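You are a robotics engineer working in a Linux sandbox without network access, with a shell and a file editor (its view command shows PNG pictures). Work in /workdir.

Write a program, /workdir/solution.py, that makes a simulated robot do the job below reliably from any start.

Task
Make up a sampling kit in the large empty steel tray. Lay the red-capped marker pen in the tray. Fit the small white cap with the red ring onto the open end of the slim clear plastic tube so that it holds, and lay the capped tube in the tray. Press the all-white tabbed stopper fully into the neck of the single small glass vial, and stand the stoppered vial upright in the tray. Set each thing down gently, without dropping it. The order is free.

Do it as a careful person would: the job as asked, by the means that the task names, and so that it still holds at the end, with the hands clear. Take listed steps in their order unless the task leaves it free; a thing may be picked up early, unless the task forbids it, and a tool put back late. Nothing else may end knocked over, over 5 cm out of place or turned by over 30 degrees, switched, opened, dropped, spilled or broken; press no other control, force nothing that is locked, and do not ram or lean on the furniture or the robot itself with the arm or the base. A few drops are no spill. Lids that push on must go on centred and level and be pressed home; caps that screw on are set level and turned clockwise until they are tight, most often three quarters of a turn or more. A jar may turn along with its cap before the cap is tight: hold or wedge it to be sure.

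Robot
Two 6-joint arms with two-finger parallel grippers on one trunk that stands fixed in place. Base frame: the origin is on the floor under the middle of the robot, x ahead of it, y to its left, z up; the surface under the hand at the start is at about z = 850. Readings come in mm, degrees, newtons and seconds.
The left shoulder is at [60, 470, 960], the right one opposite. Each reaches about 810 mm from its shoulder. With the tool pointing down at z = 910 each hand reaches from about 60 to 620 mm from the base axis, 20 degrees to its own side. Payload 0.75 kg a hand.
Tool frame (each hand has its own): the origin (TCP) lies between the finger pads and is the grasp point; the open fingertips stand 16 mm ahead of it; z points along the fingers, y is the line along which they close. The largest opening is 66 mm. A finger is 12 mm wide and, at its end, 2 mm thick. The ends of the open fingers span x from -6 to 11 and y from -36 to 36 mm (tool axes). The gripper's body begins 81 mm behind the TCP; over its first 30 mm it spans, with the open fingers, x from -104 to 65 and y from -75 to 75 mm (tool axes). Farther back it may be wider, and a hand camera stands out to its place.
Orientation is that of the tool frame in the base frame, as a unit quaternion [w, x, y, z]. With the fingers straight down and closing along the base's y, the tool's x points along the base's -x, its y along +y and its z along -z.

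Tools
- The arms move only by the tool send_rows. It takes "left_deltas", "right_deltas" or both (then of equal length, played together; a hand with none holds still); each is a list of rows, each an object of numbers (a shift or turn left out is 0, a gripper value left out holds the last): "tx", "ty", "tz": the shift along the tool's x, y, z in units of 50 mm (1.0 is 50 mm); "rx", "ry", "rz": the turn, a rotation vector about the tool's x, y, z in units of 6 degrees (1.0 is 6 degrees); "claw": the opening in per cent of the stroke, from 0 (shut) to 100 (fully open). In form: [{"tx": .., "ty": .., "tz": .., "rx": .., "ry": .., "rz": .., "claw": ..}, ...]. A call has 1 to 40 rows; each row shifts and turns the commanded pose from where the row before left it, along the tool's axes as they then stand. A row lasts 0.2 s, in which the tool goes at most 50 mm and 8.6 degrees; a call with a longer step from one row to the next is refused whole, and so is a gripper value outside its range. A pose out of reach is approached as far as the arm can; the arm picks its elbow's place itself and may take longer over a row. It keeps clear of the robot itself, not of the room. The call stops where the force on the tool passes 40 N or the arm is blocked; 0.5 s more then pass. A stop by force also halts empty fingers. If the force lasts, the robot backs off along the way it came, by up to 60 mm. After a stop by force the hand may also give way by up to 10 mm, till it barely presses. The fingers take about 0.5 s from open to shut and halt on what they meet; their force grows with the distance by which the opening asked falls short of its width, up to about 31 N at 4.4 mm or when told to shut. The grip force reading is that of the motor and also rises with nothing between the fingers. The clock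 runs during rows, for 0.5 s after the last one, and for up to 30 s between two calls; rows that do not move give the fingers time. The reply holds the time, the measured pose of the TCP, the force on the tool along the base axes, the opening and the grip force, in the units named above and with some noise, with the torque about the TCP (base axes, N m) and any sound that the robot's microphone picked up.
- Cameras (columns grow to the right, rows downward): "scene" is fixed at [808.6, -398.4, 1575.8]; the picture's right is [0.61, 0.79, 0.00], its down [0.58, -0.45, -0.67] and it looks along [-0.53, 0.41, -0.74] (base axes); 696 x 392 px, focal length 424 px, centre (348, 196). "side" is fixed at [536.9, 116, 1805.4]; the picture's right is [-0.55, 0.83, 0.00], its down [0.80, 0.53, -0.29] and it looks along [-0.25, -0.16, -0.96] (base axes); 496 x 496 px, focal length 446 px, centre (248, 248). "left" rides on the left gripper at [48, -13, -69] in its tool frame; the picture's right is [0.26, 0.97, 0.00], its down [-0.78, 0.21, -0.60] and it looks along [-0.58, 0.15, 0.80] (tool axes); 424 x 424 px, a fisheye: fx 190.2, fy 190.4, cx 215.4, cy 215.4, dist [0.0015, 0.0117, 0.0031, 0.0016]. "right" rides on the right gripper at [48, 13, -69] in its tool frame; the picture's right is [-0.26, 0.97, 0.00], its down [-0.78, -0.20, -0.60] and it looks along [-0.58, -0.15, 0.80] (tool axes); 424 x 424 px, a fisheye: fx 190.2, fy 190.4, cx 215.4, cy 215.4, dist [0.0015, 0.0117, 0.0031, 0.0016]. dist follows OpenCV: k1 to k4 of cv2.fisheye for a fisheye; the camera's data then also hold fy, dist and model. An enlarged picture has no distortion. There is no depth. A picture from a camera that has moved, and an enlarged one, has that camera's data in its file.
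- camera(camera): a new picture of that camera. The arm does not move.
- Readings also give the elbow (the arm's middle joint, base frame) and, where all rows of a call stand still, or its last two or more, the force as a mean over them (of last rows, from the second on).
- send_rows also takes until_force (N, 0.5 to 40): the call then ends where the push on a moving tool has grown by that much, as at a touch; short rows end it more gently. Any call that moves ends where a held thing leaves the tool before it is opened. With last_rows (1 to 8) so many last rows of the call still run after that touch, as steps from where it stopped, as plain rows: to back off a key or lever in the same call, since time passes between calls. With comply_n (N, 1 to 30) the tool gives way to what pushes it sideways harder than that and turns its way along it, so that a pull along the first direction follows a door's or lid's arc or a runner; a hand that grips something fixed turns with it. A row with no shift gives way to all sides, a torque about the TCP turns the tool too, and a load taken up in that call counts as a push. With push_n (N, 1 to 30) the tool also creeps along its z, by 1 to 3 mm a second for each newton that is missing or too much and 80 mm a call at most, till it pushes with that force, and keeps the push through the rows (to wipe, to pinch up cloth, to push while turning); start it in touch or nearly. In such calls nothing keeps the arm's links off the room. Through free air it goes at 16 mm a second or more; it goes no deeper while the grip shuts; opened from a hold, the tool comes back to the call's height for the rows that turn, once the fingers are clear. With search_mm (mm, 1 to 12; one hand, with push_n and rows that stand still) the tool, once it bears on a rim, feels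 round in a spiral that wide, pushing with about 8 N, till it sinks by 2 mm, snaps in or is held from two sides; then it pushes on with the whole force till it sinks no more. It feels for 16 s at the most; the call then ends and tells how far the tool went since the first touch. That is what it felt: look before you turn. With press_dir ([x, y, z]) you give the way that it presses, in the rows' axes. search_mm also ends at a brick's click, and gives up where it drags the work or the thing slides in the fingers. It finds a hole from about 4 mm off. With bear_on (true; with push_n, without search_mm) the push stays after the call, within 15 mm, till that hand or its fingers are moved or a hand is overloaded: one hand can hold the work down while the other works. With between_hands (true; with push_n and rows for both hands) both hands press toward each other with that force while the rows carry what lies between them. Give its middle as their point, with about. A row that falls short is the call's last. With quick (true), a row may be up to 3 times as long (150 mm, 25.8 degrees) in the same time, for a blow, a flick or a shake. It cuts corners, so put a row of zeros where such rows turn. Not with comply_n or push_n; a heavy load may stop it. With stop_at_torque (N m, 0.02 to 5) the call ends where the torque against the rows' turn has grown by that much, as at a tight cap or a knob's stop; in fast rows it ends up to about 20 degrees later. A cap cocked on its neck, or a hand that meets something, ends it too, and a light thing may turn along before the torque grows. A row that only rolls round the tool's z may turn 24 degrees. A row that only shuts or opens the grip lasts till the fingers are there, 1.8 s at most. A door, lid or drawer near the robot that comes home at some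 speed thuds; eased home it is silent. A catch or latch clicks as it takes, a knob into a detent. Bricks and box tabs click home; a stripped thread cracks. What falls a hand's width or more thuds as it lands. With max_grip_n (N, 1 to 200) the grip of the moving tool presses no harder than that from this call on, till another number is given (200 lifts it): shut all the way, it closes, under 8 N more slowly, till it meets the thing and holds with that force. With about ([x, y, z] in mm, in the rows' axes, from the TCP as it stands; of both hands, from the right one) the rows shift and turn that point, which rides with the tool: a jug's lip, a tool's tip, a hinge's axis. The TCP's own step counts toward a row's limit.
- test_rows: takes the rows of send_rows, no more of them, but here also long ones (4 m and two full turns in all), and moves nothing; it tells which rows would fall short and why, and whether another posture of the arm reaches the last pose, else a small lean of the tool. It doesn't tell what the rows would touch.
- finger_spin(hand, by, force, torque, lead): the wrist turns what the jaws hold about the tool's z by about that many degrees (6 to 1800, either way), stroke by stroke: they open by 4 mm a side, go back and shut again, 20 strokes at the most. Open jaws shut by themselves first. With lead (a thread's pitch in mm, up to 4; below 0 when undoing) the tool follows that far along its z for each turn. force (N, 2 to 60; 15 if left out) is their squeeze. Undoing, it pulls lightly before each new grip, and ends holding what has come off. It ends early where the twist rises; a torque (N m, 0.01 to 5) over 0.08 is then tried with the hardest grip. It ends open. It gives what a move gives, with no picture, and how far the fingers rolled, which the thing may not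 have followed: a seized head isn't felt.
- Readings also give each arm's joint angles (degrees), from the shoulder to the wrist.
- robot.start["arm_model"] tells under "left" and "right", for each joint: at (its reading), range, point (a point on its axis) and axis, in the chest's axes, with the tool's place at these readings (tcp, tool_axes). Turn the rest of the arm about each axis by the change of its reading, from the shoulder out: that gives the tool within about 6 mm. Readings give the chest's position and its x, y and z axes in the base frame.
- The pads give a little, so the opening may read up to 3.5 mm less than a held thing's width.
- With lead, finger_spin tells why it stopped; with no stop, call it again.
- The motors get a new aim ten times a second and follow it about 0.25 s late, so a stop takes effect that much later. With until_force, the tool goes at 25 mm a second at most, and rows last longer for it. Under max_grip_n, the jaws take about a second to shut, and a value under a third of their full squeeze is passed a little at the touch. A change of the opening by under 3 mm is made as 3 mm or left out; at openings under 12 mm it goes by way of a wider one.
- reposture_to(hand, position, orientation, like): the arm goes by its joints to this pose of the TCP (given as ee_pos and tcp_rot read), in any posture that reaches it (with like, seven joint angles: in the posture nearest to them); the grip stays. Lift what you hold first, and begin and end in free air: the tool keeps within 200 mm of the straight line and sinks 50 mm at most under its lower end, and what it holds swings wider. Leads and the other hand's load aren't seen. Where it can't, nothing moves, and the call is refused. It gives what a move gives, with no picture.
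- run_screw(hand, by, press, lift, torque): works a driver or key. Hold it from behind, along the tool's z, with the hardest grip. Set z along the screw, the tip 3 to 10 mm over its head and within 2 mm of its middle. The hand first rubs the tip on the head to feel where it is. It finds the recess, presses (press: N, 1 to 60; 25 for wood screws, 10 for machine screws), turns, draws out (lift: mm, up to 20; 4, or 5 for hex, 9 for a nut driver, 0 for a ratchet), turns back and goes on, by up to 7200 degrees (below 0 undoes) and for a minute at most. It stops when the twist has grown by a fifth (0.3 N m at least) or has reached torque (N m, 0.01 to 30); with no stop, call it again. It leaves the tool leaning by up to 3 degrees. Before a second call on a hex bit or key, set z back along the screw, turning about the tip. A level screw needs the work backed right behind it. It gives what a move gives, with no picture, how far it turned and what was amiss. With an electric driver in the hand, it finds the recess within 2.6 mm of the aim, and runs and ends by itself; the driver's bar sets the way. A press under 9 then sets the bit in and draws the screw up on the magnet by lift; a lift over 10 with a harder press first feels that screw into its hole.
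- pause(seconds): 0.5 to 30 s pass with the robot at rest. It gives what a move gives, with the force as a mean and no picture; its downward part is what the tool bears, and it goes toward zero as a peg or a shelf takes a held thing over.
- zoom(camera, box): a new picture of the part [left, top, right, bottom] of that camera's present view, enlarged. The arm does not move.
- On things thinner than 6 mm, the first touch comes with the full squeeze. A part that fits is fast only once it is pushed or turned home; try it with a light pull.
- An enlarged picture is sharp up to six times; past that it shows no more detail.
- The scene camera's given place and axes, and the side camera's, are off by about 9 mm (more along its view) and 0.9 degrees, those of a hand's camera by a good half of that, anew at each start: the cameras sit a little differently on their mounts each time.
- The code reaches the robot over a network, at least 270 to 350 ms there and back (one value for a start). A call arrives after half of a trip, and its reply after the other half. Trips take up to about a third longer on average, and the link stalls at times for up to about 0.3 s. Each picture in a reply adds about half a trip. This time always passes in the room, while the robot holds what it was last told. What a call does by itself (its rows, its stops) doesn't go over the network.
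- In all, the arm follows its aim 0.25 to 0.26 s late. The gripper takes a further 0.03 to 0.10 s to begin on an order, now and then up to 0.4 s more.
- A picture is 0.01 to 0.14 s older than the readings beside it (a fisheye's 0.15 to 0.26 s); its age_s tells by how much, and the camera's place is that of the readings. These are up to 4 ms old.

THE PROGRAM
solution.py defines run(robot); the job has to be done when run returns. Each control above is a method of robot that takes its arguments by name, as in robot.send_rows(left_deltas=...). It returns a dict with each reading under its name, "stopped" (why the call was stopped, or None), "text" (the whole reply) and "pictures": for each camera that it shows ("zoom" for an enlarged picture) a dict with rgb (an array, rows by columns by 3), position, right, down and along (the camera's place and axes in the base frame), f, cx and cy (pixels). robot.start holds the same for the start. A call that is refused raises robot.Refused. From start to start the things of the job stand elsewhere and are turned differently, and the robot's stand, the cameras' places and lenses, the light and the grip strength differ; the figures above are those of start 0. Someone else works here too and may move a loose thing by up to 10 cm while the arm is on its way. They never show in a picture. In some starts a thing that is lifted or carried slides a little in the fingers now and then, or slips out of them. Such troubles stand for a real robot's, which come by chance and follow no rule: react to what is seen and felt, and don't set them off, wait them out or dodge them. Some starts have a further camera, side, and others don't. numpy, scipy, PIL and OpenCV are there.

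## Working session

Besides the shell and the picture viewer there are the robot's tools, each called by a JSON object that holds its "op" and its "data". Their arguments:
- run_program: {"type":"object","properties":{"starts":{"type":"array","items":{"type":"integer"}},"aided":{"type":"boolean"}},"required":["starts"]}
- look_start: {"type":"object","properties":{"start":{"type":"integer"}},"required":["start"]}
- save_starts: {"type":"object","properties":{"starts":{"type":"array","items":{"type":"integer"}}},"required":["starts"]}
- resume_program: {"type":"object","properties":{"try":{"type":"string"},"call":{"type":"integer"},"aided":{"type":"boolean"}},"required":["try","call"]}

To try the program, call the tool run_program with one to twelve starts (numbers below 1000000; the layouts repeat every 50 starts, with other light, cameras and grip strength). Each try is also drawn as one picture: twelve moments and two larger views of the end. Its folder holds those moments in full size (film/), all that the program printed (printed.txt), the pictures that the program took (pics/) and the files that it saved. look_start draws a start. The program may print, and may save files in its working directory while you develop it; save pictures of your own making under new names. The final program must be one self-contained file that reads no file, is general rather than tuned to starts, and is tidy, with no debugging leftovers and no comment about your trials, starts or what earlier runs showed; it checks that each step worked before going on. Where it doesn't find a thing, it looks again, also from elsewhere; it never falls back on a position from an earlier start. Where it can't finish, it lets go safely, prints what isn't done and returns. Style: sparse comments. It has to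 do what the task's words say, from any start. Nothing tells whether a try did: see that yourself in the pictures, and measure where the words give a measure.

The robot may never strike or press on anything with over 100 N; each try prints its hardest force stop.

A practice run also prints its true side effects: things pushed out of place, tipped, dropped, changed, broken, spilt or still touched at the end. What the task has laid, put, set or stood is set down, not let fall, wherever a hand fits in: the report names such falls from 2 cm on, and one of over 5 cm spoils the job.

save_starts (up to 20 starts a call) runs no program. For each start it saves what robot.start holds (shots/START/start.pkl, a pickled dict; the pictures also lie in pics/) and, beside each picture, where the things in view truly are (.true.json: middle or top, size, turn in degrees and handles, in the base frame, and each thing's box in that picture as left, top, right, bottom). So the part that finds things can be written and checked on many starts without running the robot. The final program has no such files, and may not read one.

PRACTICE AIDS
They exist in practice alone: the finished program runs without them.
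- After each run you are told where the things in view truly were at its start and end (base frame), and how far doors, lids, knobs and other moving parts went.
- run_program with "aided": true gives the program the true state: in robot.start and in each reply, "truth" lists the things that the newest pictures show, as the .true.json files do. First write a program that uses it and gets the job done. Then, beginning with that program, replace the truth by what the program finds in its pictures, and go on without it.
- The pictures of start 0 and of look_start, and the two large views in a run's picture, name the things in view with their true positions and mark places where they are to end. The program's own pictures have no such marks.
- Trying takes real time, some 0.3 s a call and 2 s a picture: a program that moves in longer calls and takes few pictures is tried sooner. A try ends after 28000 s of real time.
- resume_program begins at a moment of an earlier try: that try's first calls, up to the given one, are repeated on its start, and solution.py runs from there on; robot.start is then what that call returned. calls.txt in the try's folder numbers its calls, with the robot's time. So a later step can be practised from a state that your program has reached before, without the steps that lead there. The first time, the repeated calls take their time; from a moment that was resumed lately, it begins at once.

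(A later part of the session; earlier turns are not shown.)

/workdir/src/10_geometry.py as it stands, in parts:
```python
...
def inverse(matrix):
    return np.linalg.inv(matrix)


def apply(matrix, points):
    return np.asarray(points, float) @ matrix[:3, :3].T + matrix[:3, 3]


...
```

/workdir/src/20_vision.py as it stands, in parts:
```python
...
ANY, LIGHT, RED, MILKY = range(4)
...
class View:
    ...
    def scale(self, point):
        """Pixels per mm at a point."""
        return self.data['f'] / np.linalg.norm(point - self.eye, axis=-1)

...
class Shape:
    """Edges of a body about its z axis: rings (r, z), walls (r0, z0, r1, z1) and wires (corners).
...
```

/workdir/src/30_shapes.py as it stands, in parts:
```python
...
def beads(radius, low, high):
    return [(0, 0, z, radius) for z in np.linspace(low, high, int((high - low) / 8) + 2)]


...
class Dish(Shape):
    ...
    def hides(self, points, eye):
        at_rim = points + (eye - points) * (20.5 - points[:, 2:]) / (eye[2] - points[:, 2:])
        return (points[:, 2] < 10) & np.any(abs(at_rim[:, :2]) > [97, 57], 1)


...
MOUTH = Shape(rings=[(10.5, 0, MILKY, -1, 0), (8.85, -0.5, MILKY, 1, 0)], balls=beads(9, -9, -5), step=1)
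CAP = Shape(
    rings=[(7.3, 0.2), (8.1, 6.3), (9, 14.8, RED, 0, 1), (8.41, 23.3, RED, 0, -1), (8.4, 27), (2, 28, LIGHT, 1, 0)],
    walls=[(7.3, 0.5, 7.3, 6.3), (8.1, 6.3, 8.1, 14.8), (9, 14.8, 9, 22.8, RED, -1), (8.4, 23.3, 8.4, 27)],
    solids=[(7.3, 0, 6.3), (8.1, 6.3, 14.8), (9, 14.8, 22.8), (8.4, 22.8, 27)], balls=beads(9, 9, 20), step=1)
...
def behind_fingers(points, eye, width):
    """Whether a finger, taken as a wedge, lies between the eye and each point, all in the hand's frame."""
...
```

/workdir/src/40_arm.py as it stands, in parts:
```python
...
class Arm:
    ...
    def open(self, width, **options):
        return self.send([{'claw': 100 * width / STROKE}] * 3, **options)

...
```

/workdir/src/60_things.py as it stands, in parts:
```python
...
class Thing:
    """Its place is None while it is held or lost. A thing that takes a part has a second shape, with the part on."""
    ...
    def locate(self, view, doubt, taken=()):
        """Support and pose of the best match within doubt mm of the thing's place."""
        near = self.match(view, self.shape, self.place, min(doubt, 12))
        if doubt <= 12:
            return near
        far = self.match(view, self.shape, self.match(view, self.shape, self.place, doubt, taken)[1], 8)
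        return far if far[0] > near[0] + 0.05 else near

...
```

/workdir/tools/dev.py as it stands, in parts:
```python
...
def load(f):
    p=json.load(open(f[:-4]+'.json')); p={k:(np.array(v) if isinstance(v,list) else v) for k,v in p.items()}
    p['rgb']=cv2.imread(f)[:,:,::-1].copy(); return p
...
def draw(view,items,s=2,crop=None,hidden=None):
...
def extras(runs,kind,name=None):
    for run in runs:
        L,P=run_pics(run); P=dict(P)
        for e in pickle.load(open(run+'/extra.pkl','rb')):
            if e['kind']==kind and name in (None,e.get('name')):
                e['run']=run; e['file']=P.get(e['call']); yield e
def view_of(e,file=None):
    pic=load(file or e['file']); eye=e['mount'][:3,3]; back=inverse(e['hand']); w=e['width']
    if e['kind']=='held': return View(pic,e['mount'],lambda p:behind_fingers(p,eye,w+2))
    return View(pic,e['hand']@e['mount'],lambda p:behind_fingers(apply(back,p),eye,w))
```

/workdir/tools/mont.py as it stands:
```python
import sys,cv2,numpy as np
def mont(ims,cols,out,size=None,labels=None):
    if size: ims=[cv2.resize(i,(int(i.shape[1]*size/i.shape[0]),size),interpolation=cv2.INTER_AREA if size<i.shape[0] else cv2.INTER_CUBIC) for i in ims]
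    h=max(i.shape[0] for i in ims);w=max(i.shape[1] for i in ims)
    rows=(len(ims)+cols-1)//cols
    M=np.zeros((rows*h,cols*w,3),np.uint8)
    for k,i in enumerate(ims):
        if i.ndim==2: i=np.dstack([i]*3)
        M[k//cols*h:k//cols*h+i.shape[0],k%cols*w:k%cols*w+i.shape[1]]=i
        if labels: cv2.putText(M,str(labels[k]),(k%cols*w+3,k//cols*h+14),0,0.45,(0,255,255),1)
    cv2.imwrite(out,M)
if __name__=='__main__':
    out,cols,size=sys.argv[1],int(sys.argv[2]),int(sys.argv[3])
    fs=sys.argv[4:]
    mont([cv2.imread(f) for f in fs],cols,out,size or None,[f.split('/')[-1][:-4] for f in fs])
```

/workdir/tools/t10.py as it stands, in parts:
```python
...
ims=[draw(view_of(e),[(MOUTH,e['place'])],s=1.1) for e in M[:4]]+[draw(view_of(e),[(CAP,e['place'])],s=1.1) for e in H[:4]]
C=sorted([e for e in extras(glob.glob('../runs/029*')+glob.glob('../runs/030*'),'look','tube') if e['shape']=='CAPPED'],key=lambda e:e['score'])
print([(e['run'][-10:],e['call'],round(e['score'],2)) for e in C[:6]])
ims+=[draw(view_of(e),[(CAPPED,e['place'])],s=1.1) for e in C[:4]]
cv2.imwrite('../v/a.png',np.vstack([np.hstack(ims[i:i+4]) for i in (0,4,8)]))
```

```bash
cd /workdir/tools; cat > t11.py <<'EOF'
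from dev import *
runs=sorted(glob.glob('../runs/029*')+glob.glob('../runs/030*'))
ims=[]
for run in runs:
    M=[e for e in extras([run],'look','mouth') if e['args']==(4,)]
    if not M: continue
    e=M[0]; v=view_of(e)
    back=inverse(e['hand']); held=e['held']; eye=e['mount'][:3,3]
    v.hides=lambda p: behind_fingers(apply(back,p),eye,e['width'])|CAP.hides(apply(inverse(held)@back,p),apply(inverse(held),eye),0.5)
    a=draw(v,[],s=1.2); b=draw(v,[(MOUTH,e['place']),(CAP,e['hand']@held)],s=1.2)
    cv2.putText(b,run[-10:]+' %.2f'%e['score'],(5,20),0,0.6,(0,0,255),2)
    ims.append(np.hstack([a,b])); print(run,e['call'],e['score'],apply(inverse(e['place']),v.eye),v.scale(e['place'][:3,3]))
while len(ims)%2: ims.append(0*ims[0])
cv2.imwrite('../v/a.png',np.vstack([np.hstack(ims[i:i+2]) for i in range(0,len(ims),2)]))
EOF
python3 t11.py; cd ..; grep -h "mouth\|sink . 6\|held . cap" runs/030_start6/diag.txt | sed 's/  */ /g' | head -40
```

```text
../runs/029_start0 184 0.4809710903566694 [31.25 21.75 96.28] 10.027149784444601
../runs/029_start2 231 0.5382098855201127 [ 39.56  25.21 109.75] 8.827530626220117
../runs/030_start5 195 0.6998518010576646 [-36.1  -21.77 105.98] 9.102311169312884
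../runs/030_start6 201 0.5563021960135475 [ 67.07  26.45 100.01] 8.476059686623413
../runs/030_start7 222 0.6728410448901607 [-42.45 -23.76 108.25] 8.834070934576362
../runs/030_start8 192 0.7885481852671187 [ 26.21 -40.4  110.43] 8.631571694848862
#154 t479 held r cap w16.4 far0.63 0.63 moved [-0.2 0.1 -0.6] [-0.2 0.2 0. ] err [ 3.2 -0.9 0.8] tilt 0.3/0 
#195 t574 held r cap w16.4 far0.71 0.71 moved [ 0.2 0.1 -0.2] [-0.3 0.2 0.1] err [ 3. -2. 0.6] tilt 1.0/0 
#196 t574 look r mouth (10) 0.60 moved [-0.8 1.5 1. ] err [ 2.4 -1.3 0.4] tilt 0.4/0
#200 t583 held r cap w16.4 far0.71 0.71 moved [ 0. -0. -0.] [ 0. -0.1 0. ] err [ 3.6 -1.5 0.3] tilt 0.5/0 kept
#201 t583 look r mouth (4) 0.56 moved [ 0.2 -0.1 0.7] err [ 3.6 -0.5 0. ] tilt 0.4/0
#219 t619 sink r 6 left 4.7 n 18 miss [ 0.35 -0.72] max 1.0 push 7.3 [-1.2 -1. 10.4]
#222 t624 held r cap w16.4 far0.72 0.72 moved [ 0. 0. -0.1] [ 0.1 -0.2 -0. ] err [ 3. -2.1 0.9] tilt 0.1/1 kept
#223 t624 look r mouth (10) 0.62 moved [-0.5 -0.4 -0.1] err [ 3.1 -0.9 1. ] tilt 0.4/0
#225 t630 held r cap w16.4 far0.70 0.70 moved [ 0. -0. -0.1] [ 0.1 -0.2 -0. ] err [ 3.4 -2.1 0.6] tilt 0.2/0 kept
#226 t630 look r mouth (4) 0.54 moved [0.2 0.1 0. ] err [ 3.3 -0.9 -0. ] tilt 0.4/0
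#245 t669 sink r 6 left 4.7 n 19 miss [ 0.27 -0.51] max 0.6 push 6.1 [-3.6 -5.5 7.8]
#249 t676 held r cap w16.4 far0.71 0.71 moved [ 0.1 0. -0.1] [ 0.1 -0.2 -0. ] err [ 3.8 -2. 0.1] tilt 0.3/0 kept
#250 t676 look r mouth (10) 0.62 moved [ 0. 0. -0.1] err [ 3.3 -0.8 -0.1] tilt 0.4/0
#252 t681 held r cap w16.4 far0.71 0.71 moved [ 0. 0. -0.1] [ 0.1 -0.2 -0. ] err [ 3.7 -1.6 0. ] tilt 0.1/0 kept
#253 t681 look r mouth (4) 0.55 moved [-0.1 -0.1 0.1] err [ 3.3 -0.9 0. ] tilt 0.3/0
#270 t716 sink r 6 left 4.7 n 17 miss [ 0.49 -0.2 ] max 0.6 push 6.4 [ 1.2 3.6 11.9]
#273 t721 held r cap w16.4 far0.72 0.72 moved [-0.1 -0. 0.1] [0.1 0.1 0. ] err [ 3.1 -1.9 1. ] tilt 0.2/1 kept
#274 t721 look r mouth (10) 0.62 moved [-0.2 -0.1 0.6] err [ 3.1 -1. 0.6] tilt 0.3/0
#278 t730 held r cap w16.4 far0.71 0.71 moved [ 0.1 0. -0.2] [ 0.1 -0.2 -0. ] err [ 3. -1.9 0.2] tilt 0.4/1 kept
#279 t730 look r mouth (4) 0.56 moved [-0.1 0.2 -0.2] err [ 3. -0.8 0.4] tilt 0.3/0
#298 t768 sink r 6 left -0.4 n 19 miss [0.75 0.02] max 0.9 push 0.0 [-5.4 -6.2 0.2]
#408 t1006 sink r 6 left 0.1 n 20 miss [1.21 0.46] max 1.8 push 3.4 [-4. -3.2 6.3]
```

View /workdir/v/a.png

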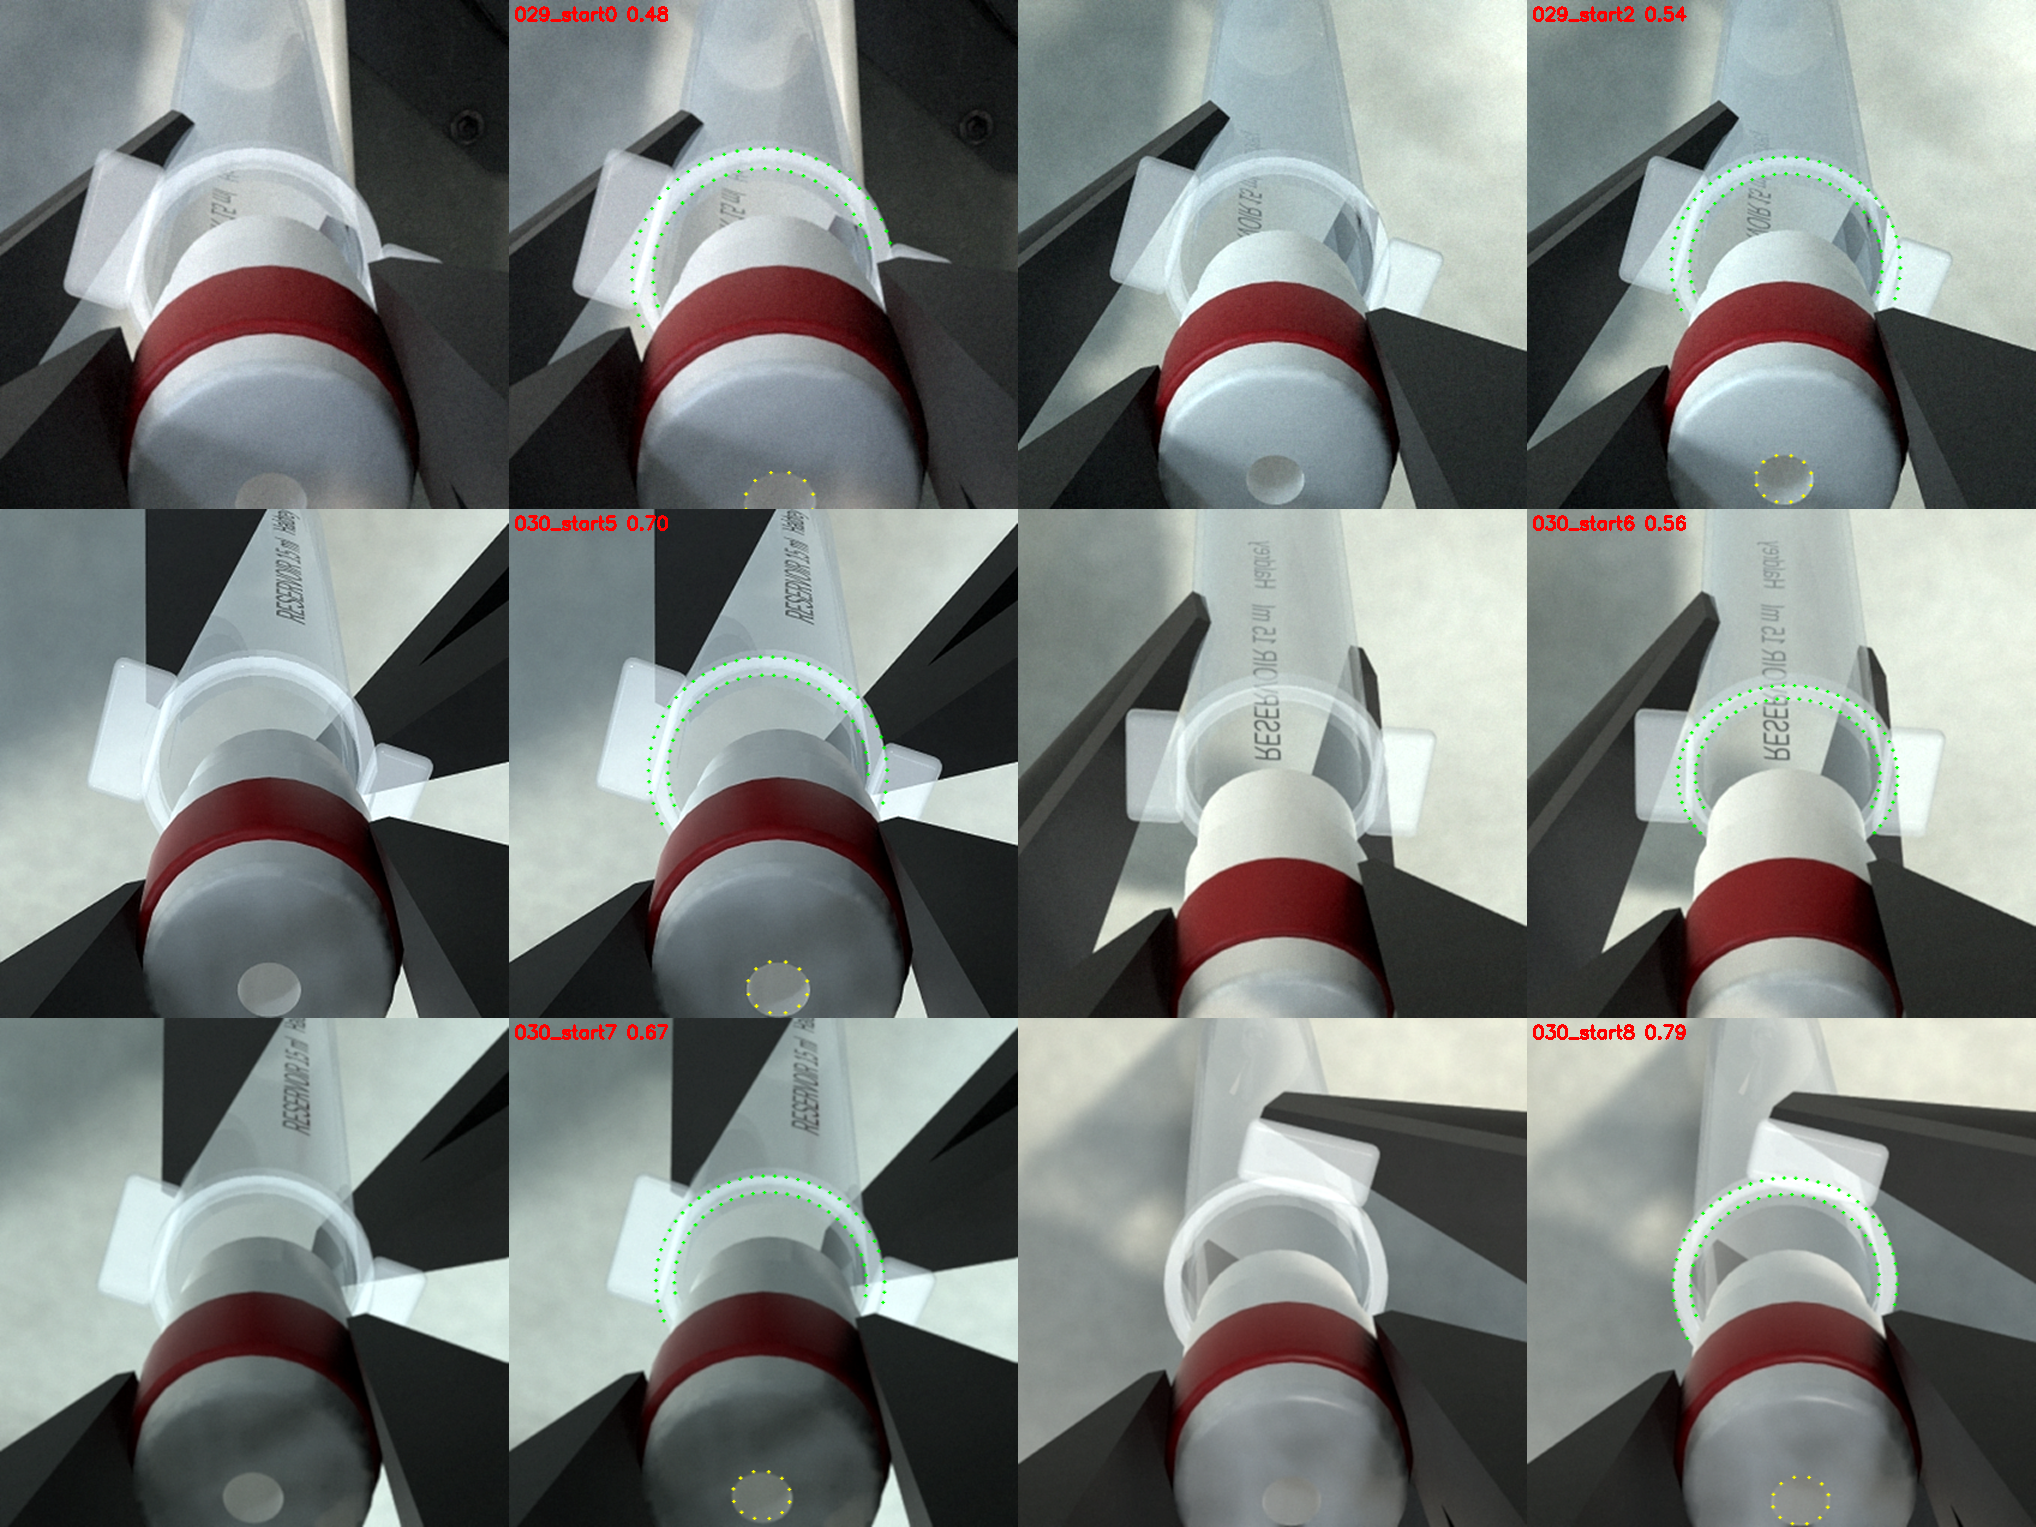

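```bash
cd /workdir/tools; cat > t12.py <<'EOF'
from dev import *
runs=sorted(glob.glob('../runs/029*')+glob.glob('../runs/030*'))
for run in runs:
    M=[e for e in extras([run],'look','mouth') if e['args']==(4,)]
    if not M: continue
    e=M[0]; print(run, e['truth'])
    H=[h for h in extras([run],'held','cap') if h['call']<e['call']][-1]; print(H['truth'])
    L=pickle.load(open(run+'/log.pkl','rb'))
    S=[s for s in extras([run],'sink') if s['call']>e['call'] and s['call']<e['call']+45 and s['side']==e['side']]
    print(np.array([[*s['miss'],s['push']] for s in S]).T.round(1))
EOF
python3 t12.py | cut -c1-420
```

```text
../runs/029_start0 {'name': 'plastic reservoir tube', 'centre': [265.0, -67.0, 904.0], 'size': [29.0, 21.0, 104.0], 'yaw': -25.0, 'tilt': 0, 'foot_top_z': [852.0, 956.0]}
{'name': 'red-ringed cap', 'centre': [265.0, -67.0, 977.0], 'size': [18.0, 18.0, 28.0], 'yaw': -52.0, 'tilt': 0, 'foot_top_z': [963.0, 991.0]}
[[  1.1   1.1   0.9   1.    0.6   0.1  -0.9  -0.   -1.    0.2   0.5   0.5  -0.    0.1   0.1   0.1   0.3   0.7   1.1   1.    1.1   0.7  -0.   -0.    0.1   0.3   0.3   0.8   0.8   0.7   0.7   0.6
    0.5   0.4   0.4   0.3   0.5   0.5   0.5   0.7   0.7   0.7   0.5]
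 [  0.4   0.4  -0.   -0.5  -0.3   0.9   0.3   0.2  -1.1  -0.3   0.2  -0.1  -0.6  -0.2  -0.1  -0.1  -0.4  -0.1  -0.6  -0.7   0.2   0.2  -0.5  -0.5  -0.4  -0.4  -0.7  -0.5  -0.4  -0.6  -1.   -0.9
   -0.9  -0.8  -0.5  -0.3  -0.2   0.1   0.3   0.6   0.7   0.6   0.7]
 [-13.1 -13.1 -13.2 -13.  -12.2 -11.9 -11.9  -9.5  -9.   -8.4  -6.5  -6.   -4.6  -2.5  -1.5  -0.4   0.3  -6.   -6.   -6.1  -6.9  -7.   -6.9  -6.7  -6.4  -5.7  -5.   -4.1  -4.1  -3.8  -3.3  -3.2
   -3.1  -3.   -2.9  -2.8  -2.6  -2.5  -2.3  -2.1  -1.7  -0.4   0.1]
 [  0.    0.    0.    0.    0.    0.    0.    0.    0.3   1.    0.    0.4   0.    0.    0.    0.    0.9   0.    0.    0.    0.    0.    0.    0.    0.    1.5   1.6   0.    0.7   2.4   2.5   3.4
    4.3   5.6   7.3   9.1  10.3  11.5  13.4  14.6  16.   17.   17.1]]
../runs/029_start2 {'name': 'plastic reservoir tube', 'centre': [267.0, -54.0, 905.0], 'size': [29.0, 21.0, 104.0], 'yaw': -25.0, 'tilt': 0, 'foot_top_z': [853.0, 957.0]}
{'name': 'red-ringed cap', 'centre': [267.0, -53.0, 976.0], 'size': [18.0, 18.0, 28.0], 'yaw': -51.0, 'tilt': 1, 'foot_top_z': [962.0, 990.0]}
[[  0.3   0.    0.3   0.4   0.2  -0.1  -0.3  -0.5  -0.3  -0.3  -0.3  -0.7  -0.8  -0.7  -0.1  -0.   -0.1  -0.2  -0.1   0.7   0.6   0.7   0.6   0.5   0.5   0.4   0.4   0.4   0.3   0.3   0.1   0.
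   -0.2  -0.5  -0.8  -0.7  -0.7  -0.8  -0.7  -0.7  -0.6  -0.6  -0.6  -0.4]
 [ -0.5  -1.1  -0.3   0.2  -0.   -0.3  -0.6  -0.7  -0.8  -0.6   0.3  -0.2  -0.9  -0.8   0.    0.1  -0.4  -0.2  -0.    0.5   0.5   0.3  -0.   -0.1  -0.1  -0.1  -0.2  -0.1  -0.4  -0.1  -0.2  -0.3
    0.   -0.2  -0.4  -0.3  -0.3  -0.3  -0.2  -0.2  -0.2  -0.   -0.1   0.3]
 [-13.  -12.7 -12.6 -12.8 -13.  -13.2 -12.8 -12.4 -11.4 -11.   -7.4  -7.3  -6.6  -5.9  -5.8  -5.5  -4.2  -3.7  -3.4   2.1  -4.4  -4.7  -4.3  -4.3  -4.4  -4.5  -4.3  -4.5  -4.4  -4.4  -4.3  -4.1
   -3.1  -3.1  -3.1  -3.3  -3.3  -3.2  -3.2  -3.2  -3.2  -3.2  -3.2  -1.8]
 [  0.    0.    0.    0.    0.    1.3   2.    3.1   0.    0.7   0.    0.    0.    0.8   1.3   2.8   3.3   4.8   5.8   0.    0.    0.    0.    0.    0.    0.    1.2   2.3   4.1   4.4   5.5   6.7
    0.    2.4   3.3   4.9   6.3   7.6   8.3   9.6  10.4  11.4  13.5  13.9]]
../runs/030_start5 {'name': 'plastic reservoir tube', 'centre': [287.0, -55.0, 902.0], 'size': [29.0, 21.0, 104.0], 'yaw': 103.0, 'tilt': 2, 'foot_top_z': [850.0, 955.0]}
{'name': 'red-ringed cap', 'centre': [286.0, -56.0, 976.0], 'size': [18.0, 18.0, 28.0], 'yaw': -103.0, 'tilt': 2, 'foot_top_z': [962.0, 990.0]}
[[  0.3   0.6   0.4   0.1  -0.6  -0.3   0.2  -0.1  -0.5  -0.1  -0.3  -0.1  -0.4  -0.1  -0.4  -0.    0.   -0.2   0.3   0.2   0.2   0.1  -0.1  -0.3  -0.2  -0.2  -0.1  -0.2  -0.1  -0.3  -0.2  -0.2
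   -0.2  -0.1  -0.1  -0.1  -0.1   0.   -0.    0.   -0.4  -0.6  -0.8  -0.8]
 [ -0.6   0.1  -0.3  -0.5  -0.3  -0.2  -0.4   0.    0.4   0.1   0.4  -0.3  -0.   -0.2  -0.5  -0.3  -0.1  -0.1   0.1  -0.2  -0.3  -0.3  -0.3  -0.2  -0.3  -0.3  -0.2  -0.1  -0.    0.2   0.2   0.2
    0.2   0.2   0.5   0.5   0.5   0.6   0.7   0.5  -0.   -0.5  -0.7  -0.6]
 [-13.1 -13.4 -14.  -13.9 -13.6 -13.1 -12.7  -9.7  -9.3  -7.6  -5.   -3.8  -2.4  -0.6  -0.4  -0.3  -0.   -6.5  -6.5  -6.2  -6.2  -6.2  -6.1  -6.1  -6.   -5.8  -5.6  -5.7  -5.6  -4.8  -4.8  -4.7
   -4.6  -4.5  -4.   -3.7  -3.4  -3.2  -3.   -1.8  -1.5  -1.   -0.9   0.8]
 [  0.    0.    0.    0.    0.    0.    0.4   0.    1.1   0.    0.    0.    0.    0.    0.    0.1   0.4   0.    0.    0.    0.    0.    0.    0.    1.2   2.6   4.2   5.2   5.8   7.2   8.2   9.6
   10.6  12.1  13.7  14.6  16.   17.2  18.2   0.    0.7   0.    0.7   0. ]]
../runs/030_start6 {'name': 'plastic reservoir tube', 'centre': [283.0, -63.0, 904.0], 'size': [29.0, 21.0, 104.0], 'yaw': -24.0, 'tilt': 0, 'foot_top_z': [852.0, 956.0]}
{'name': 'red-ringed cap', 'centre': [284.0, -61.0, 976.0], 'size': [18.0, 18.0, 28.0], 'yaw': -76.0, 'tilt': 0, 'foot_top_z': [962.0, 990.0]}
[[ -0.2   0.2   0.5   0.1  -1.1  -0.9  -0.5  -0.5   0.3   0.6   0.1   0.2   0.2   0.3   0.2   0.5   0.4  -0.8   0.   -0.    0.7   1.3   0.7   0.8  -0.   -0.5  -0.5   0.   -0.5  -0.3  -0.5  -0.2
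    0.3   0.6   0.3   0.3]
 [ -1.1   0.    0.2   0.3  -0.4  -0.2  -0.4  -0.    0.7  -0.2  -0.2   0.2   0.1  -0.4  -0.6  -0.8  -0.7   0.2  -0.9  -0.7  -0.7   0.1   0.3   0.2   0.5  -1.    0.    0.1   0.4   0.   -0.3  -0.1
   -0.3  -0.2  -0.5  -0.5]
 [-13.2 -12.7 -12.6 -12.7 -13.  -12.8 -12.6 -10.8  -8.4  -8.3  -7.8  -6.9  -6.4  -5.4  -4.9  -4.8  -4.7 -15.3 -15.6 -15.3 -15.3 -14.7 -14.4 -14.2 -12.6 -12.6 -11.4  -8.7  -7.9  -7.6  -7.4  -7.1
   -6.3  -5.   -4.8  -4.7]
 [  0.    0.    0.    0.    0.    0.    0.4   0.    0.    0.7   2.2   3.2   3.8   3.7   4.7   5.7   7.3   0.    0.    0.    0.    0.    0.    0.    0.    0.7   0.    0.    0.    0.2   1.7   2.8
    4.1   3.6   5.3   6.1]]
../runs/030_start7 {'name': 'plastic reservoir tube', 'centre': [286.0, -61.0, 902.0], 'size': [29.0, 21.0, 104.0], 'yaw': 100.0, 'tilt': 2, 'foot_top_z': [850.0, 955.0]}
{'name': 'red-ringed cap', 'centre': [284.0, -64.0, 977.0], 'size': [18.0, 18.0, 28.0], 'yaw': -104.0, 'tilt': 2, 'foot_top_z': [963.0, 992.0]}
[[  0.6   0.5   0.   -0.   -0.1  -0.5   0.1   0.9   0.9   0.7   0.5   0.3   0.1  -0.2  -0.5  -0.2  -0.3  -0.5  -0.5  -0.3  -0.1  -0.1  -0.2  -0.    0.2  -0.   -0.1  -0.1  -0.4  -0.4  -0.1   0.
   -0.   -0.2  -0.2  -0.3  -0.4  -0.5  -0.3  -0.2]
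 [  0.6   1.    1.3   0.   -0.4  -0.7  -0.6   0.4   0.1   0.   -0.2  -0.3  -0.4   0.3  -0.2   0.8   0.7   0.4  -0.4  -0.5   0.   -0.    0.5   0.2  -0.1  -0.2  -0.2   0.    0.1   0.1  -0.1  -0.1
   -0.1  -0.1  -0.1  -0.2  -0.1  -0.2   0.1   0.2]
 [-13.9 -14.1 -14.2 -14.3 -14.3 -14.2 -13.9 -12.2 -10.3 -10.3 -10.   -6.8  -6.6  -4.   -3.6  -0.7  -0.7  -0.7  -0.4  -0.   -6.2  -6.4  -6.4  -6.7  -6.8  -6.7  -6.6  -6.4  -6.1  -5.7  -4.4  -4.4
   -4.5  -4.4  -4.4  -4.4  -4.3  -4.4  -4.3  -4.2]
 [  0.    0.    0.    0.    0.    0.    0.2   0.    0.    1.    1.9   0.    1.1   0.    0.8   0.    0.5   1.7   1.6   0.8   0.    0.    0.    0.    0.    0.    0.3   0.9   2.4   4.1   0.    0.9
    1.1   2.5   3.9   5.1   6.5   8.3   9.1  11.8]]
../runs/030_start8 {'name': 'plastic reservoir tube', 'centre': [316.0, -83.0, 904.0], 'size': [29.0, 21.0, 104.0], 'yaw': -16.0, 'tilt': 1, 'foot_top_z': [852.0, 956.0]}
{'name': 'red-ringed cap', 'centre': [317.0, -84.0, 978.0], 'size': [18.0, 18.0, 28.0], 'yaw': -137.0, 'tilt': 1, 'foot_top_z': [964.0, 992.0]}
[[ -0.6  -0.1  -0.3  -0.2  -0.4  -0.1   0.1   0.4   0.5   0.1   0.2   0.3   0.3   0.6   0.7   0.5   0.4   0.3   0.1  -0.1   0.1   0.1  -0.1  -0.2  -0.3  -0.3  -0.4  -0.5  -0.5  -0.7  -0.8  -0.8
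   -0.8  -0.8  -0.6  -0.3  -0.    0.1   0.5]
 [  0.1   0.6   0.4   0.2  -0.6  -0.3   0.   -0.    0.3  -0.8  -0.9  -0.8  -0.6   0.6   0.8   0.7   0.7   0.1   0.2   0.5   0.2   0.3  -0.2  -0.3  -0.5  -0.4  -0.3   0.2   0.1  -0.   -0.    0.
    0.    0.    0.1   0.4   0.5   0.7   0.7]
 [-14.6 -14.9 -15.1 -15.1 -14.7 -13.9 -11.9  -9.5  -7.5  -7.4  -7.2  -6.5  -6.1  -0.4  -0.3  -6.8  -6.8  -6.6  -6.5  -6.2  -6.1  -5.9  -5.2  -4.9  -4.8  -4.7  -4.7  -3.8  -3.8  -3.7  -3.8  -3.7
   -3.7  -3.6  -3.6  -3.3  -3.   -2.8  -0.1]
 [  0.    0.    0.    0.    0.    0.    0.    0.    0.    0.    1.2   2.7   3.5   0.    0.2   0.    0.    0.    0.    0.    0.    0.    0.    0.9   2.7   3.1   4.6   0.    1.3   2.4   3.8   4.6
    5.9   7.2   8.5   9.4  11.3  12.5  13.3]]
```

```bash
cd /workdir/tools; cat > t13.py <<'EOF'
from dev import *
runs=sorted(glob.glob('../runs/029*')+glob.glob('../runs/030*'))
def wings(cue,x=5.5,y=14.8,z=-1,y0=10.3):
    w=[([(a, s * y0, z), (a, s * (y-.7), z)], cue, (-a / x, 0, 0)) for s in (-1, 1) for a in (-x, x)]
    return w+[([(-x+.7, s * y, z), (x-.7, s * y, z)], cue, (0, -s, 0)) for s in (-1, 1)]
R=[(10.5, 0, MILKY, -1, 0), (8.85, -0.5, MILKY, 1, 0)]
B=beads(9,-9,-5)
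V={'old':MOUTH,
 'wing':Shape(rings=R,wires=wings(ANY),balls=B,step=1),
 'wingL':Shape(rings=R,wires=wings(LIGHT),balls=B,step=1),
 'light':Shape(rings=[(10.5, 0, LIGHT, -1, 0), (8.85, -0.5, LIGHT, 1, 0)],wires=wings(LIGHT),balls=B,step=1),
 'any':Shape(rings=[(10.5, 0), (8.85, -0.5)],wires=wings(ANY),balls=B,step=1),
 'onlyw':Shape(wires=wings(ANY),balls=B,step=1)}
ims=[]
for run in runs:
    for e in list(extras([run],'look','mouth'))[:2]:
        v=view_of(e)
        back=inverse(e['hand']); held=e['held']; eye=e['mount'][:3,3]
        v.hides=lambda p: behind_fingers(apply(back,p),eye,e['width'])|CAP.hides(apply(inverse(held)@back,p),apply(inverse(held),eye),0.5)
        out=[]
        for n,S in V.items():
            t=Thing('m',[S]); t.place=e['prior']; sc,p=t.locate(v,e['args'][0])
            d=(p[:3,3]-e['place'][:3,3])
            out.append('%s %.2f %s'%(n,sc,d.round(1)))
            if n=='any' and e['args']==(4,): ims.append(draw(v,[(S,p)],s=2.4,crop=0.1))
        print(run[-10:],e['args'],' | '.join(out))
ims=[cv2.resize(i,(660,660)) for i in ims]
cv2.imwrite('../v/a.png',np.vstack([np.hstack(ims[i:i+3]) for i in range(0,len(ims),3)]))
EOF
python3 t13.py | sed 's/  */ /g'
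```

```text
029_start0 (10,) old 0.50 [0. 0. 0.] | wing 0.47 [ 7.1 14.9 -3.1] | wingL 0.50 [ 8.6 16.6 -3.1] | light 0.46 [-0. 0.4 -1.6] | any 0.49 [-0. 0.4 -1.5] | onlyw 0.76 [ 7.1 14.9 -3.1]
029_start0 (4,) old 0.48 [0. 0. 0.] | wing 0.41 [-0. 0.1 -0.2] | wingL 0.40 [-0. 0.1 -0.2] | light 0.51 [ 0. -0. 0.1] | any 0.53 [-0. 0. -0.] | onlyw 0.30 [ 0.1 -0.3 -0.9]
029_start2 (10,) old 0.56 [0. 0. 0.] | wing 0.45 [ 0.1 0.6 -1.9] | wingL 0.47 [ 0.1 0.1 -0.4] | light 0.54 [ 0. 0.8 -2.5] | any 0.61 [ 0. 0.1 -0.4] | onlyw 0.68 [ 6.7 14. -0.9]
029_start2 (4,) old 0.54 [0. 0. 0.] | wing 0.46 [-0. 0. -0.] | wingL 0.44 [-0. -0. 0.] | light 0.55 [-0. 0. -0.] | any 0.60 [ 0. 0.1 -0.2] | onlyw 0.37 [0.5 1. 2. ]
030_start5 (10,) old 0.70 [0. 0. 0.] | wing 0.58 [ 0. 0. -0.] | wingL 0.57 [-0. 0. 0.] | light 0.59 [ 0. 0. -0.2] | any 0.63 [ 0.1 0. -0.3] | onlyw 0.41 [-13.3 4.1 0.7]
030_start5 (4,) old 0.70 [0. 0. 0.] | wing 0.60 [-0. -0. 0.1] | wingL 0.59 [-0. -0. 0.1] | light 0.61 [ 0. 0. -0.] | any 0.65 [ 0. 0. -0.] | onlyw 0.44 [-7.3 4.7 -3. ]
030_start6 (10,) old 0.60 [0. 0. 0.] | wing 0.51 [-0. -0.1 0.2] | wingL 0.50 [-0. -0. 0.1] | light 0.52 [ 0. 0. -0.] | any 0.57 [ 0. 0. -0.] | onlyw 0.64 [ 7.9 14.8 2.2]
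030_start6 (4,) old 0.56 [0. 0. 0.] | wing 0.48 [-0. 0. 0.] | wingL 0.46 [-0. 0. -0.] | light 0.50 [ 0. 0.1 -0.2] | any 0.54 [-0. -0.1 0.2] | onlyw 0.38 [ 6.1 -0.4 -1.5]
030_start7 (10,) old 0.63 [0. 0. 0.] | wing 0.51 [ 0. 0. -0.] | wingL 0.51 [-0. -0. 0.] | light 0.51 [-0.1 -0.1 0.4] | any 0.59 [ 0.6 0.4 -1.9] | onlyw 0.42 [-11.3 4.2 0.3]
030_start7 (4,) old 0.67 [0. 0. 0.] | wing 0.55 [-0. -0. 0.] | wingL 0.54 [-0. -0. 0.] | light 0.57 [-0.1 -0. 0.2] | any 0.59 [-0. -0. 0.1] | onlyw 0.56 [-11. 3.7 4.3]
030_start8 (10,) old 0.79 [0. 0. 0.] | wing 0.64 [ 0.1 0. -0.4] | wingL 0.66 [ 0. 0. -0.] | light 0.67 [-0.1 0. 0.3] | any 0.68 [ 0. 0. -0.] | onlyw 0.70 [ 6.7 4.9 -1.1]
030_start8 (4,) old 0.79 [0. 0. 0.] | wing 0.67 [-0. -0. 0.] | wingL 0.67 [ 0.1 -0. -0.3] | light 0.70 [-0. -0. 0.1] | any 0.71 [-0. -0. 0.1] | onlyw 0.69 [ 7.3 6.5 -0.2]
```

View /workdir/v/a.png

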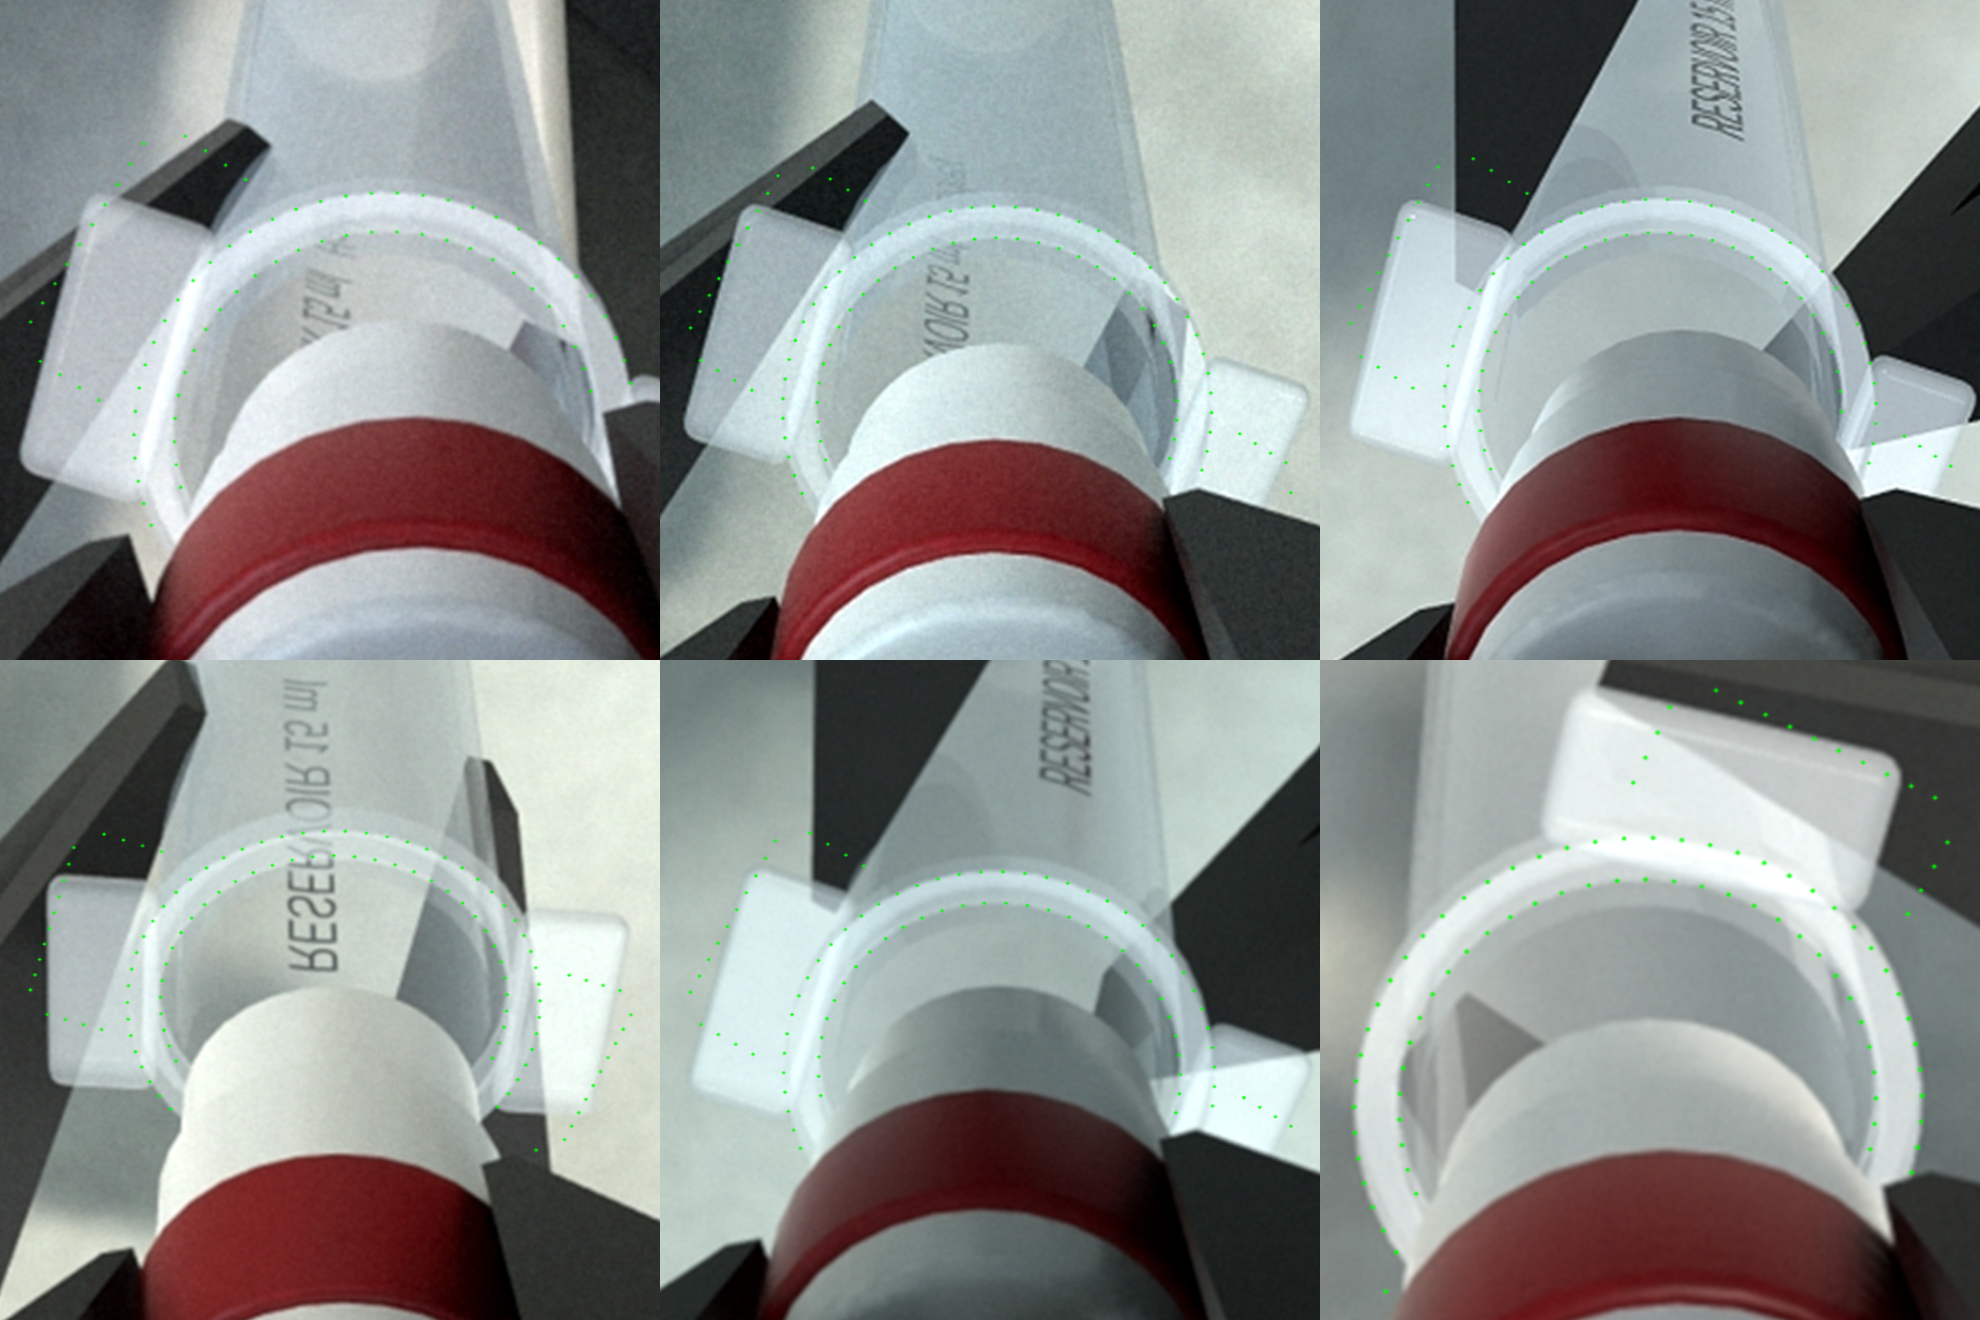

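```bash
cd /workdir/tools; cat st.py; python3 st.py 029 030; grep -h "rec" ../runs/029*/diag.txt ../runs/030*/diag.txt | grep tube | sed 's/  */ /g' | cut -c1-110
```

```text
from dev import *
import collections
M={'mouth':-52,'marker':0,'tube':-52,'cap':14,'stopper':10,'vial':22.4,'tray':11}
for run in [r for a in sys.argv[1:] for r in sorted(glob.glob('/workdir/runs/'+a+'*'))]:
    D=collections.defaultdict(list)
    for e in pickle.load(open(run+'/extra.pkl','rb')):
        if e['kind'] in('look','held') and e['truth'] and e['place'] is not None:
            p=e['place'] if e['kind']=='look' else e['hand']@e['place']
            D[e['kind'][0]+':'+e['shape'].lower()].append([e['score'],*(apply(p,[0,0,M[e['name']]])-e['truth']['centre'])])
    print(run[14:],' '.join('%s %.2f/%.2f z%+.1f'%(k,np.min(v,0)[0],np.median(v,0)[0],np.median(v,0)[3]) for k,v in sorted(D.items())))
029_start0 h:cap 0.61/0.61 z-0.2 h:capped 0.65/0.67 z-0.5 h:marker 0.68/0.69 z-0.8 h:stopper 0.33/0.36 z-2.6 h:stoppered 0.64/0.66 z-3.7 h:tube 0.80/0.82 z-0.9 l:cap 0.68/0.71 z-0.3 l:capped 0.66/0.70 z+0.0 l:marker 0.70/0.74 z-0.5 l:mouth 0.48/0.49 z-0.0 l:stopper 0.70/0.75 z-1.3 l:stoppered 0.55/0.65 z-2.8 l:tray 0.69/0.84 z+0.1 l:tube 0.71/0.77 z+0.9 l:vial 0.75/0.81 z-3.2
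029_start2 h:cap 0.68/0.70 z-0.8 h:capped 0.56/0.61 z-1.2 h:marker 0.68/0.73 z-0.9 h:stopper 0.52/0.52 z-1.6 h:stoppered 0.71/0.72 z-1.0 h:tube 0.70/0.73 z-1.7 l:cap 0.66/0.70 z-0.6 l:capped 0.49/0.57 z-1.0 l:marker 0.69/0.83 z-0.5 l:mouth 0.54/0.55 z-0.7 l:stopper 0.57/0.61 z+0.2 l:stoppered 0.65/0.68 z-0.8 l:tray 0.64/0.66 z-0.5 l:tube 0.56/0.68 z+0.1 l:vial 0.70/0.78 z-0.6
029_start5 h:marker 0.79/0.79 z-37.9 l:cap 0.77/0.78 z-1.3 l:marker 0.71/0.76 z-0.0 l:stopper 0.77/0.81 z-1.2 l:tray 0.83/0.83 z-0.6 l:tube 0.68/0.69 z+1.0 l:vial 0.24/0.36 z-1.0
030_start5 h:cap 0.69/0.69 z-2.2 h:capped 0.67/0.70 z-1.6 h:marker 0.71/0.71 z-1.8 h:stopper 0.68/0.69 z-1.9 h:stoppered 0.68/0.69 z-1.1 h:tube 0.57/0.65 z-0.9 l:cap 0.72/0.77 z-1.3 l:capped 0.64/0.70 z-0.6 l:marker 0.70/0.78 z-0.8 l:mouth 0.70/0.70 z-1.2 l:stopper 0.74/0.78 z-0.7 l:stoppered 0.66/0.72 z-0.6 l:tray 0.60/0.69 z-0.4 l:tube 0.35/0.70 z+0.3 l:vial 0.79/0.83 z-1.6
030_start6 h:cap 0.63/0.71 z+0.6 h:capped 0.70/0.70 z-0.1 h:marker 0.77/0.78 z-0.7 h:stopper 0.67/0.68 z-2.3 h:stoppered 0.70/0.71 z-0.7 h:tube 0.75/0.80 z+0.2 l:cap 0.72/0.77 z+0.6 l:capped 0.66/0.68 z+0.1 l:marker 0.77/0.79 z-0.3 l:mouth 0.54/0.58 z+0.2 l:stopper 0.68/0.74 z-1.3 l:stoppered 0.56/0.74 z-1.3 l:tray 0.56/0.72 z+0.8 l:tube 0.32/0.58 z+0.9 l:vial 0.69/0.82 z-1.0
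030_start7 h:cap 0.60/0.63 z-2.7 h:capped 0.55/0.57 z-2.5 h:marker 0.72/0.79 z-1.5 h:stopper 0.64/0.66 z-2.1 h:stoppered 0.67/0.68 z-2.0 h:tube 0.63/0.74 z-0.5 l:cap 0.65/0.70 z-2.2 l:capped 0.46/0.55 z-1.5 l:marker 0.69/0.79 z-0.8 l:mouth 0.63/0.65 z-0.6 l:stopper 0.72/0.77 z-0.7 l:stoppered 0.65/0.68 z-1.7 l:tray 0.51/0.68 z-0.6 l:tube 0.70/0.77 z+1.9 l:vial 0.76/0.79 z-1.1
030_start8 h:cap 0.65/0.67 z-1.4 h:capped 0.65/0.65 z-0.1 h:marker 0.63/0.64 z-0.5 h:stopper 0.64/0.67 z-2.1 h:stoppered 0.72/0.72 z-1.0 h:tube 0.69/0.76 z-0.5 l:cap 0.71/0.73 z-1.4 l:capped 0.59/0.60 z-0.9 l:marker 0.62/0.74 z-0.3 l:mouth 0.79/0.79 z-1.4 l:stopper 0.66/0.74 z-0.5 l:stoppered 0.64/0.69 z-1.5 l:tray 0.67/0.81 z-0.0 l:tube 0.71/0.72 z+1.4 l:vial 0.73/0.82 z-1.8
#81 t317 look l tube (rec:.71:.56) 0.71 moved [0. 0. 0.1] err [-0.5 -7. 1.3] tilt 88.9/89
#441 t1086 look l tube (rec:.69:.70) 0.70 moved [-0.8 0.4 1.3] err [ -1.9 -10.6 -0.1] tilt 89.3/89
#83 t341 look l tube (rec:.60:.49) 0.60 moved [-1.3 0.1 2.9] err [6.4 0.5 0.4] tilt 89.0/89
#517 t1272 look r tube (rec:.46:.53) 0.53 moved [-0.2 -0.4 1.2] err [ 5.5 2.2 -0.4] tilt 89.1/89
#92 t318 look l tube (rec:.68:.59) 0.68 moved [-0.3 -0.2 1. ] err [-8.4 -0.2 1.5] tilt 88.9/89
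#82 t283 look r tube (rec:.35:.31) 0.35 moved [-0.6 0.1 2. ] err [ 298.3 -394.5 0.3] tilt 89.0/89
#88 t299 look l tube (rec:.70:.60) 0.70 moved [-0.4 -0.1 1.3] err [-7.8 -0.4 1.5] tilt 88.8/89
#440 t1046 look r tube (rec:.60:.64) 0.64 moved [-0.2 -0.1 0.8] err [-7.7 2. -0.5] tilt 89.0/89
#88 t329 look r tube (rec:.37:.31) 0.37 moved [-0.1 -0.1 -0.6] err [ 301.9 -396.4 -0.4] tilt 89.1/89
#92 t337 look r tube (rec:.32:.26) 0.32 moved [-0.1 -0. 0.4] err [ 317.9 -399.3 0.8] tilt 89.1/89
#98 t354 look l tube (rec:.72:.58) 0.72 moved [-0.1 -0.1 0.2] err [ 3.9 -3.3 1.4] tilt 88.9/89
#505 t1218 look l tube (rec:.64:.66) 0.66 moved [-0.5 0.1 1.1] err [ 3.2 -4.1 0.2] tilt 89.1/89
#84 t302 look l tube (rec:.76:.61) 0.76 moved [ 0.1 -0.2 0.5] err [2.1 4.1 2.6] tilt 88.8/89
#449 t1093 look r tube (rec:.48:.46) 0.46 moved [ 0. -0.1 0.3] err [ 3.9 9. -1.5] tilt 88.8/89
#84 t315 look l tube (rec:.71:.57) 0.71 moved [-0.1 -0.3 0.3] err [-0.3 1.3 1.7] tilt 88.7/89
#403 t1012 look l tube (rec:.53:.60) 0.60 moved [-0.3 0.1 0.7] err [ 0.4 1.4 -0.9] tilt 89.1/89
```

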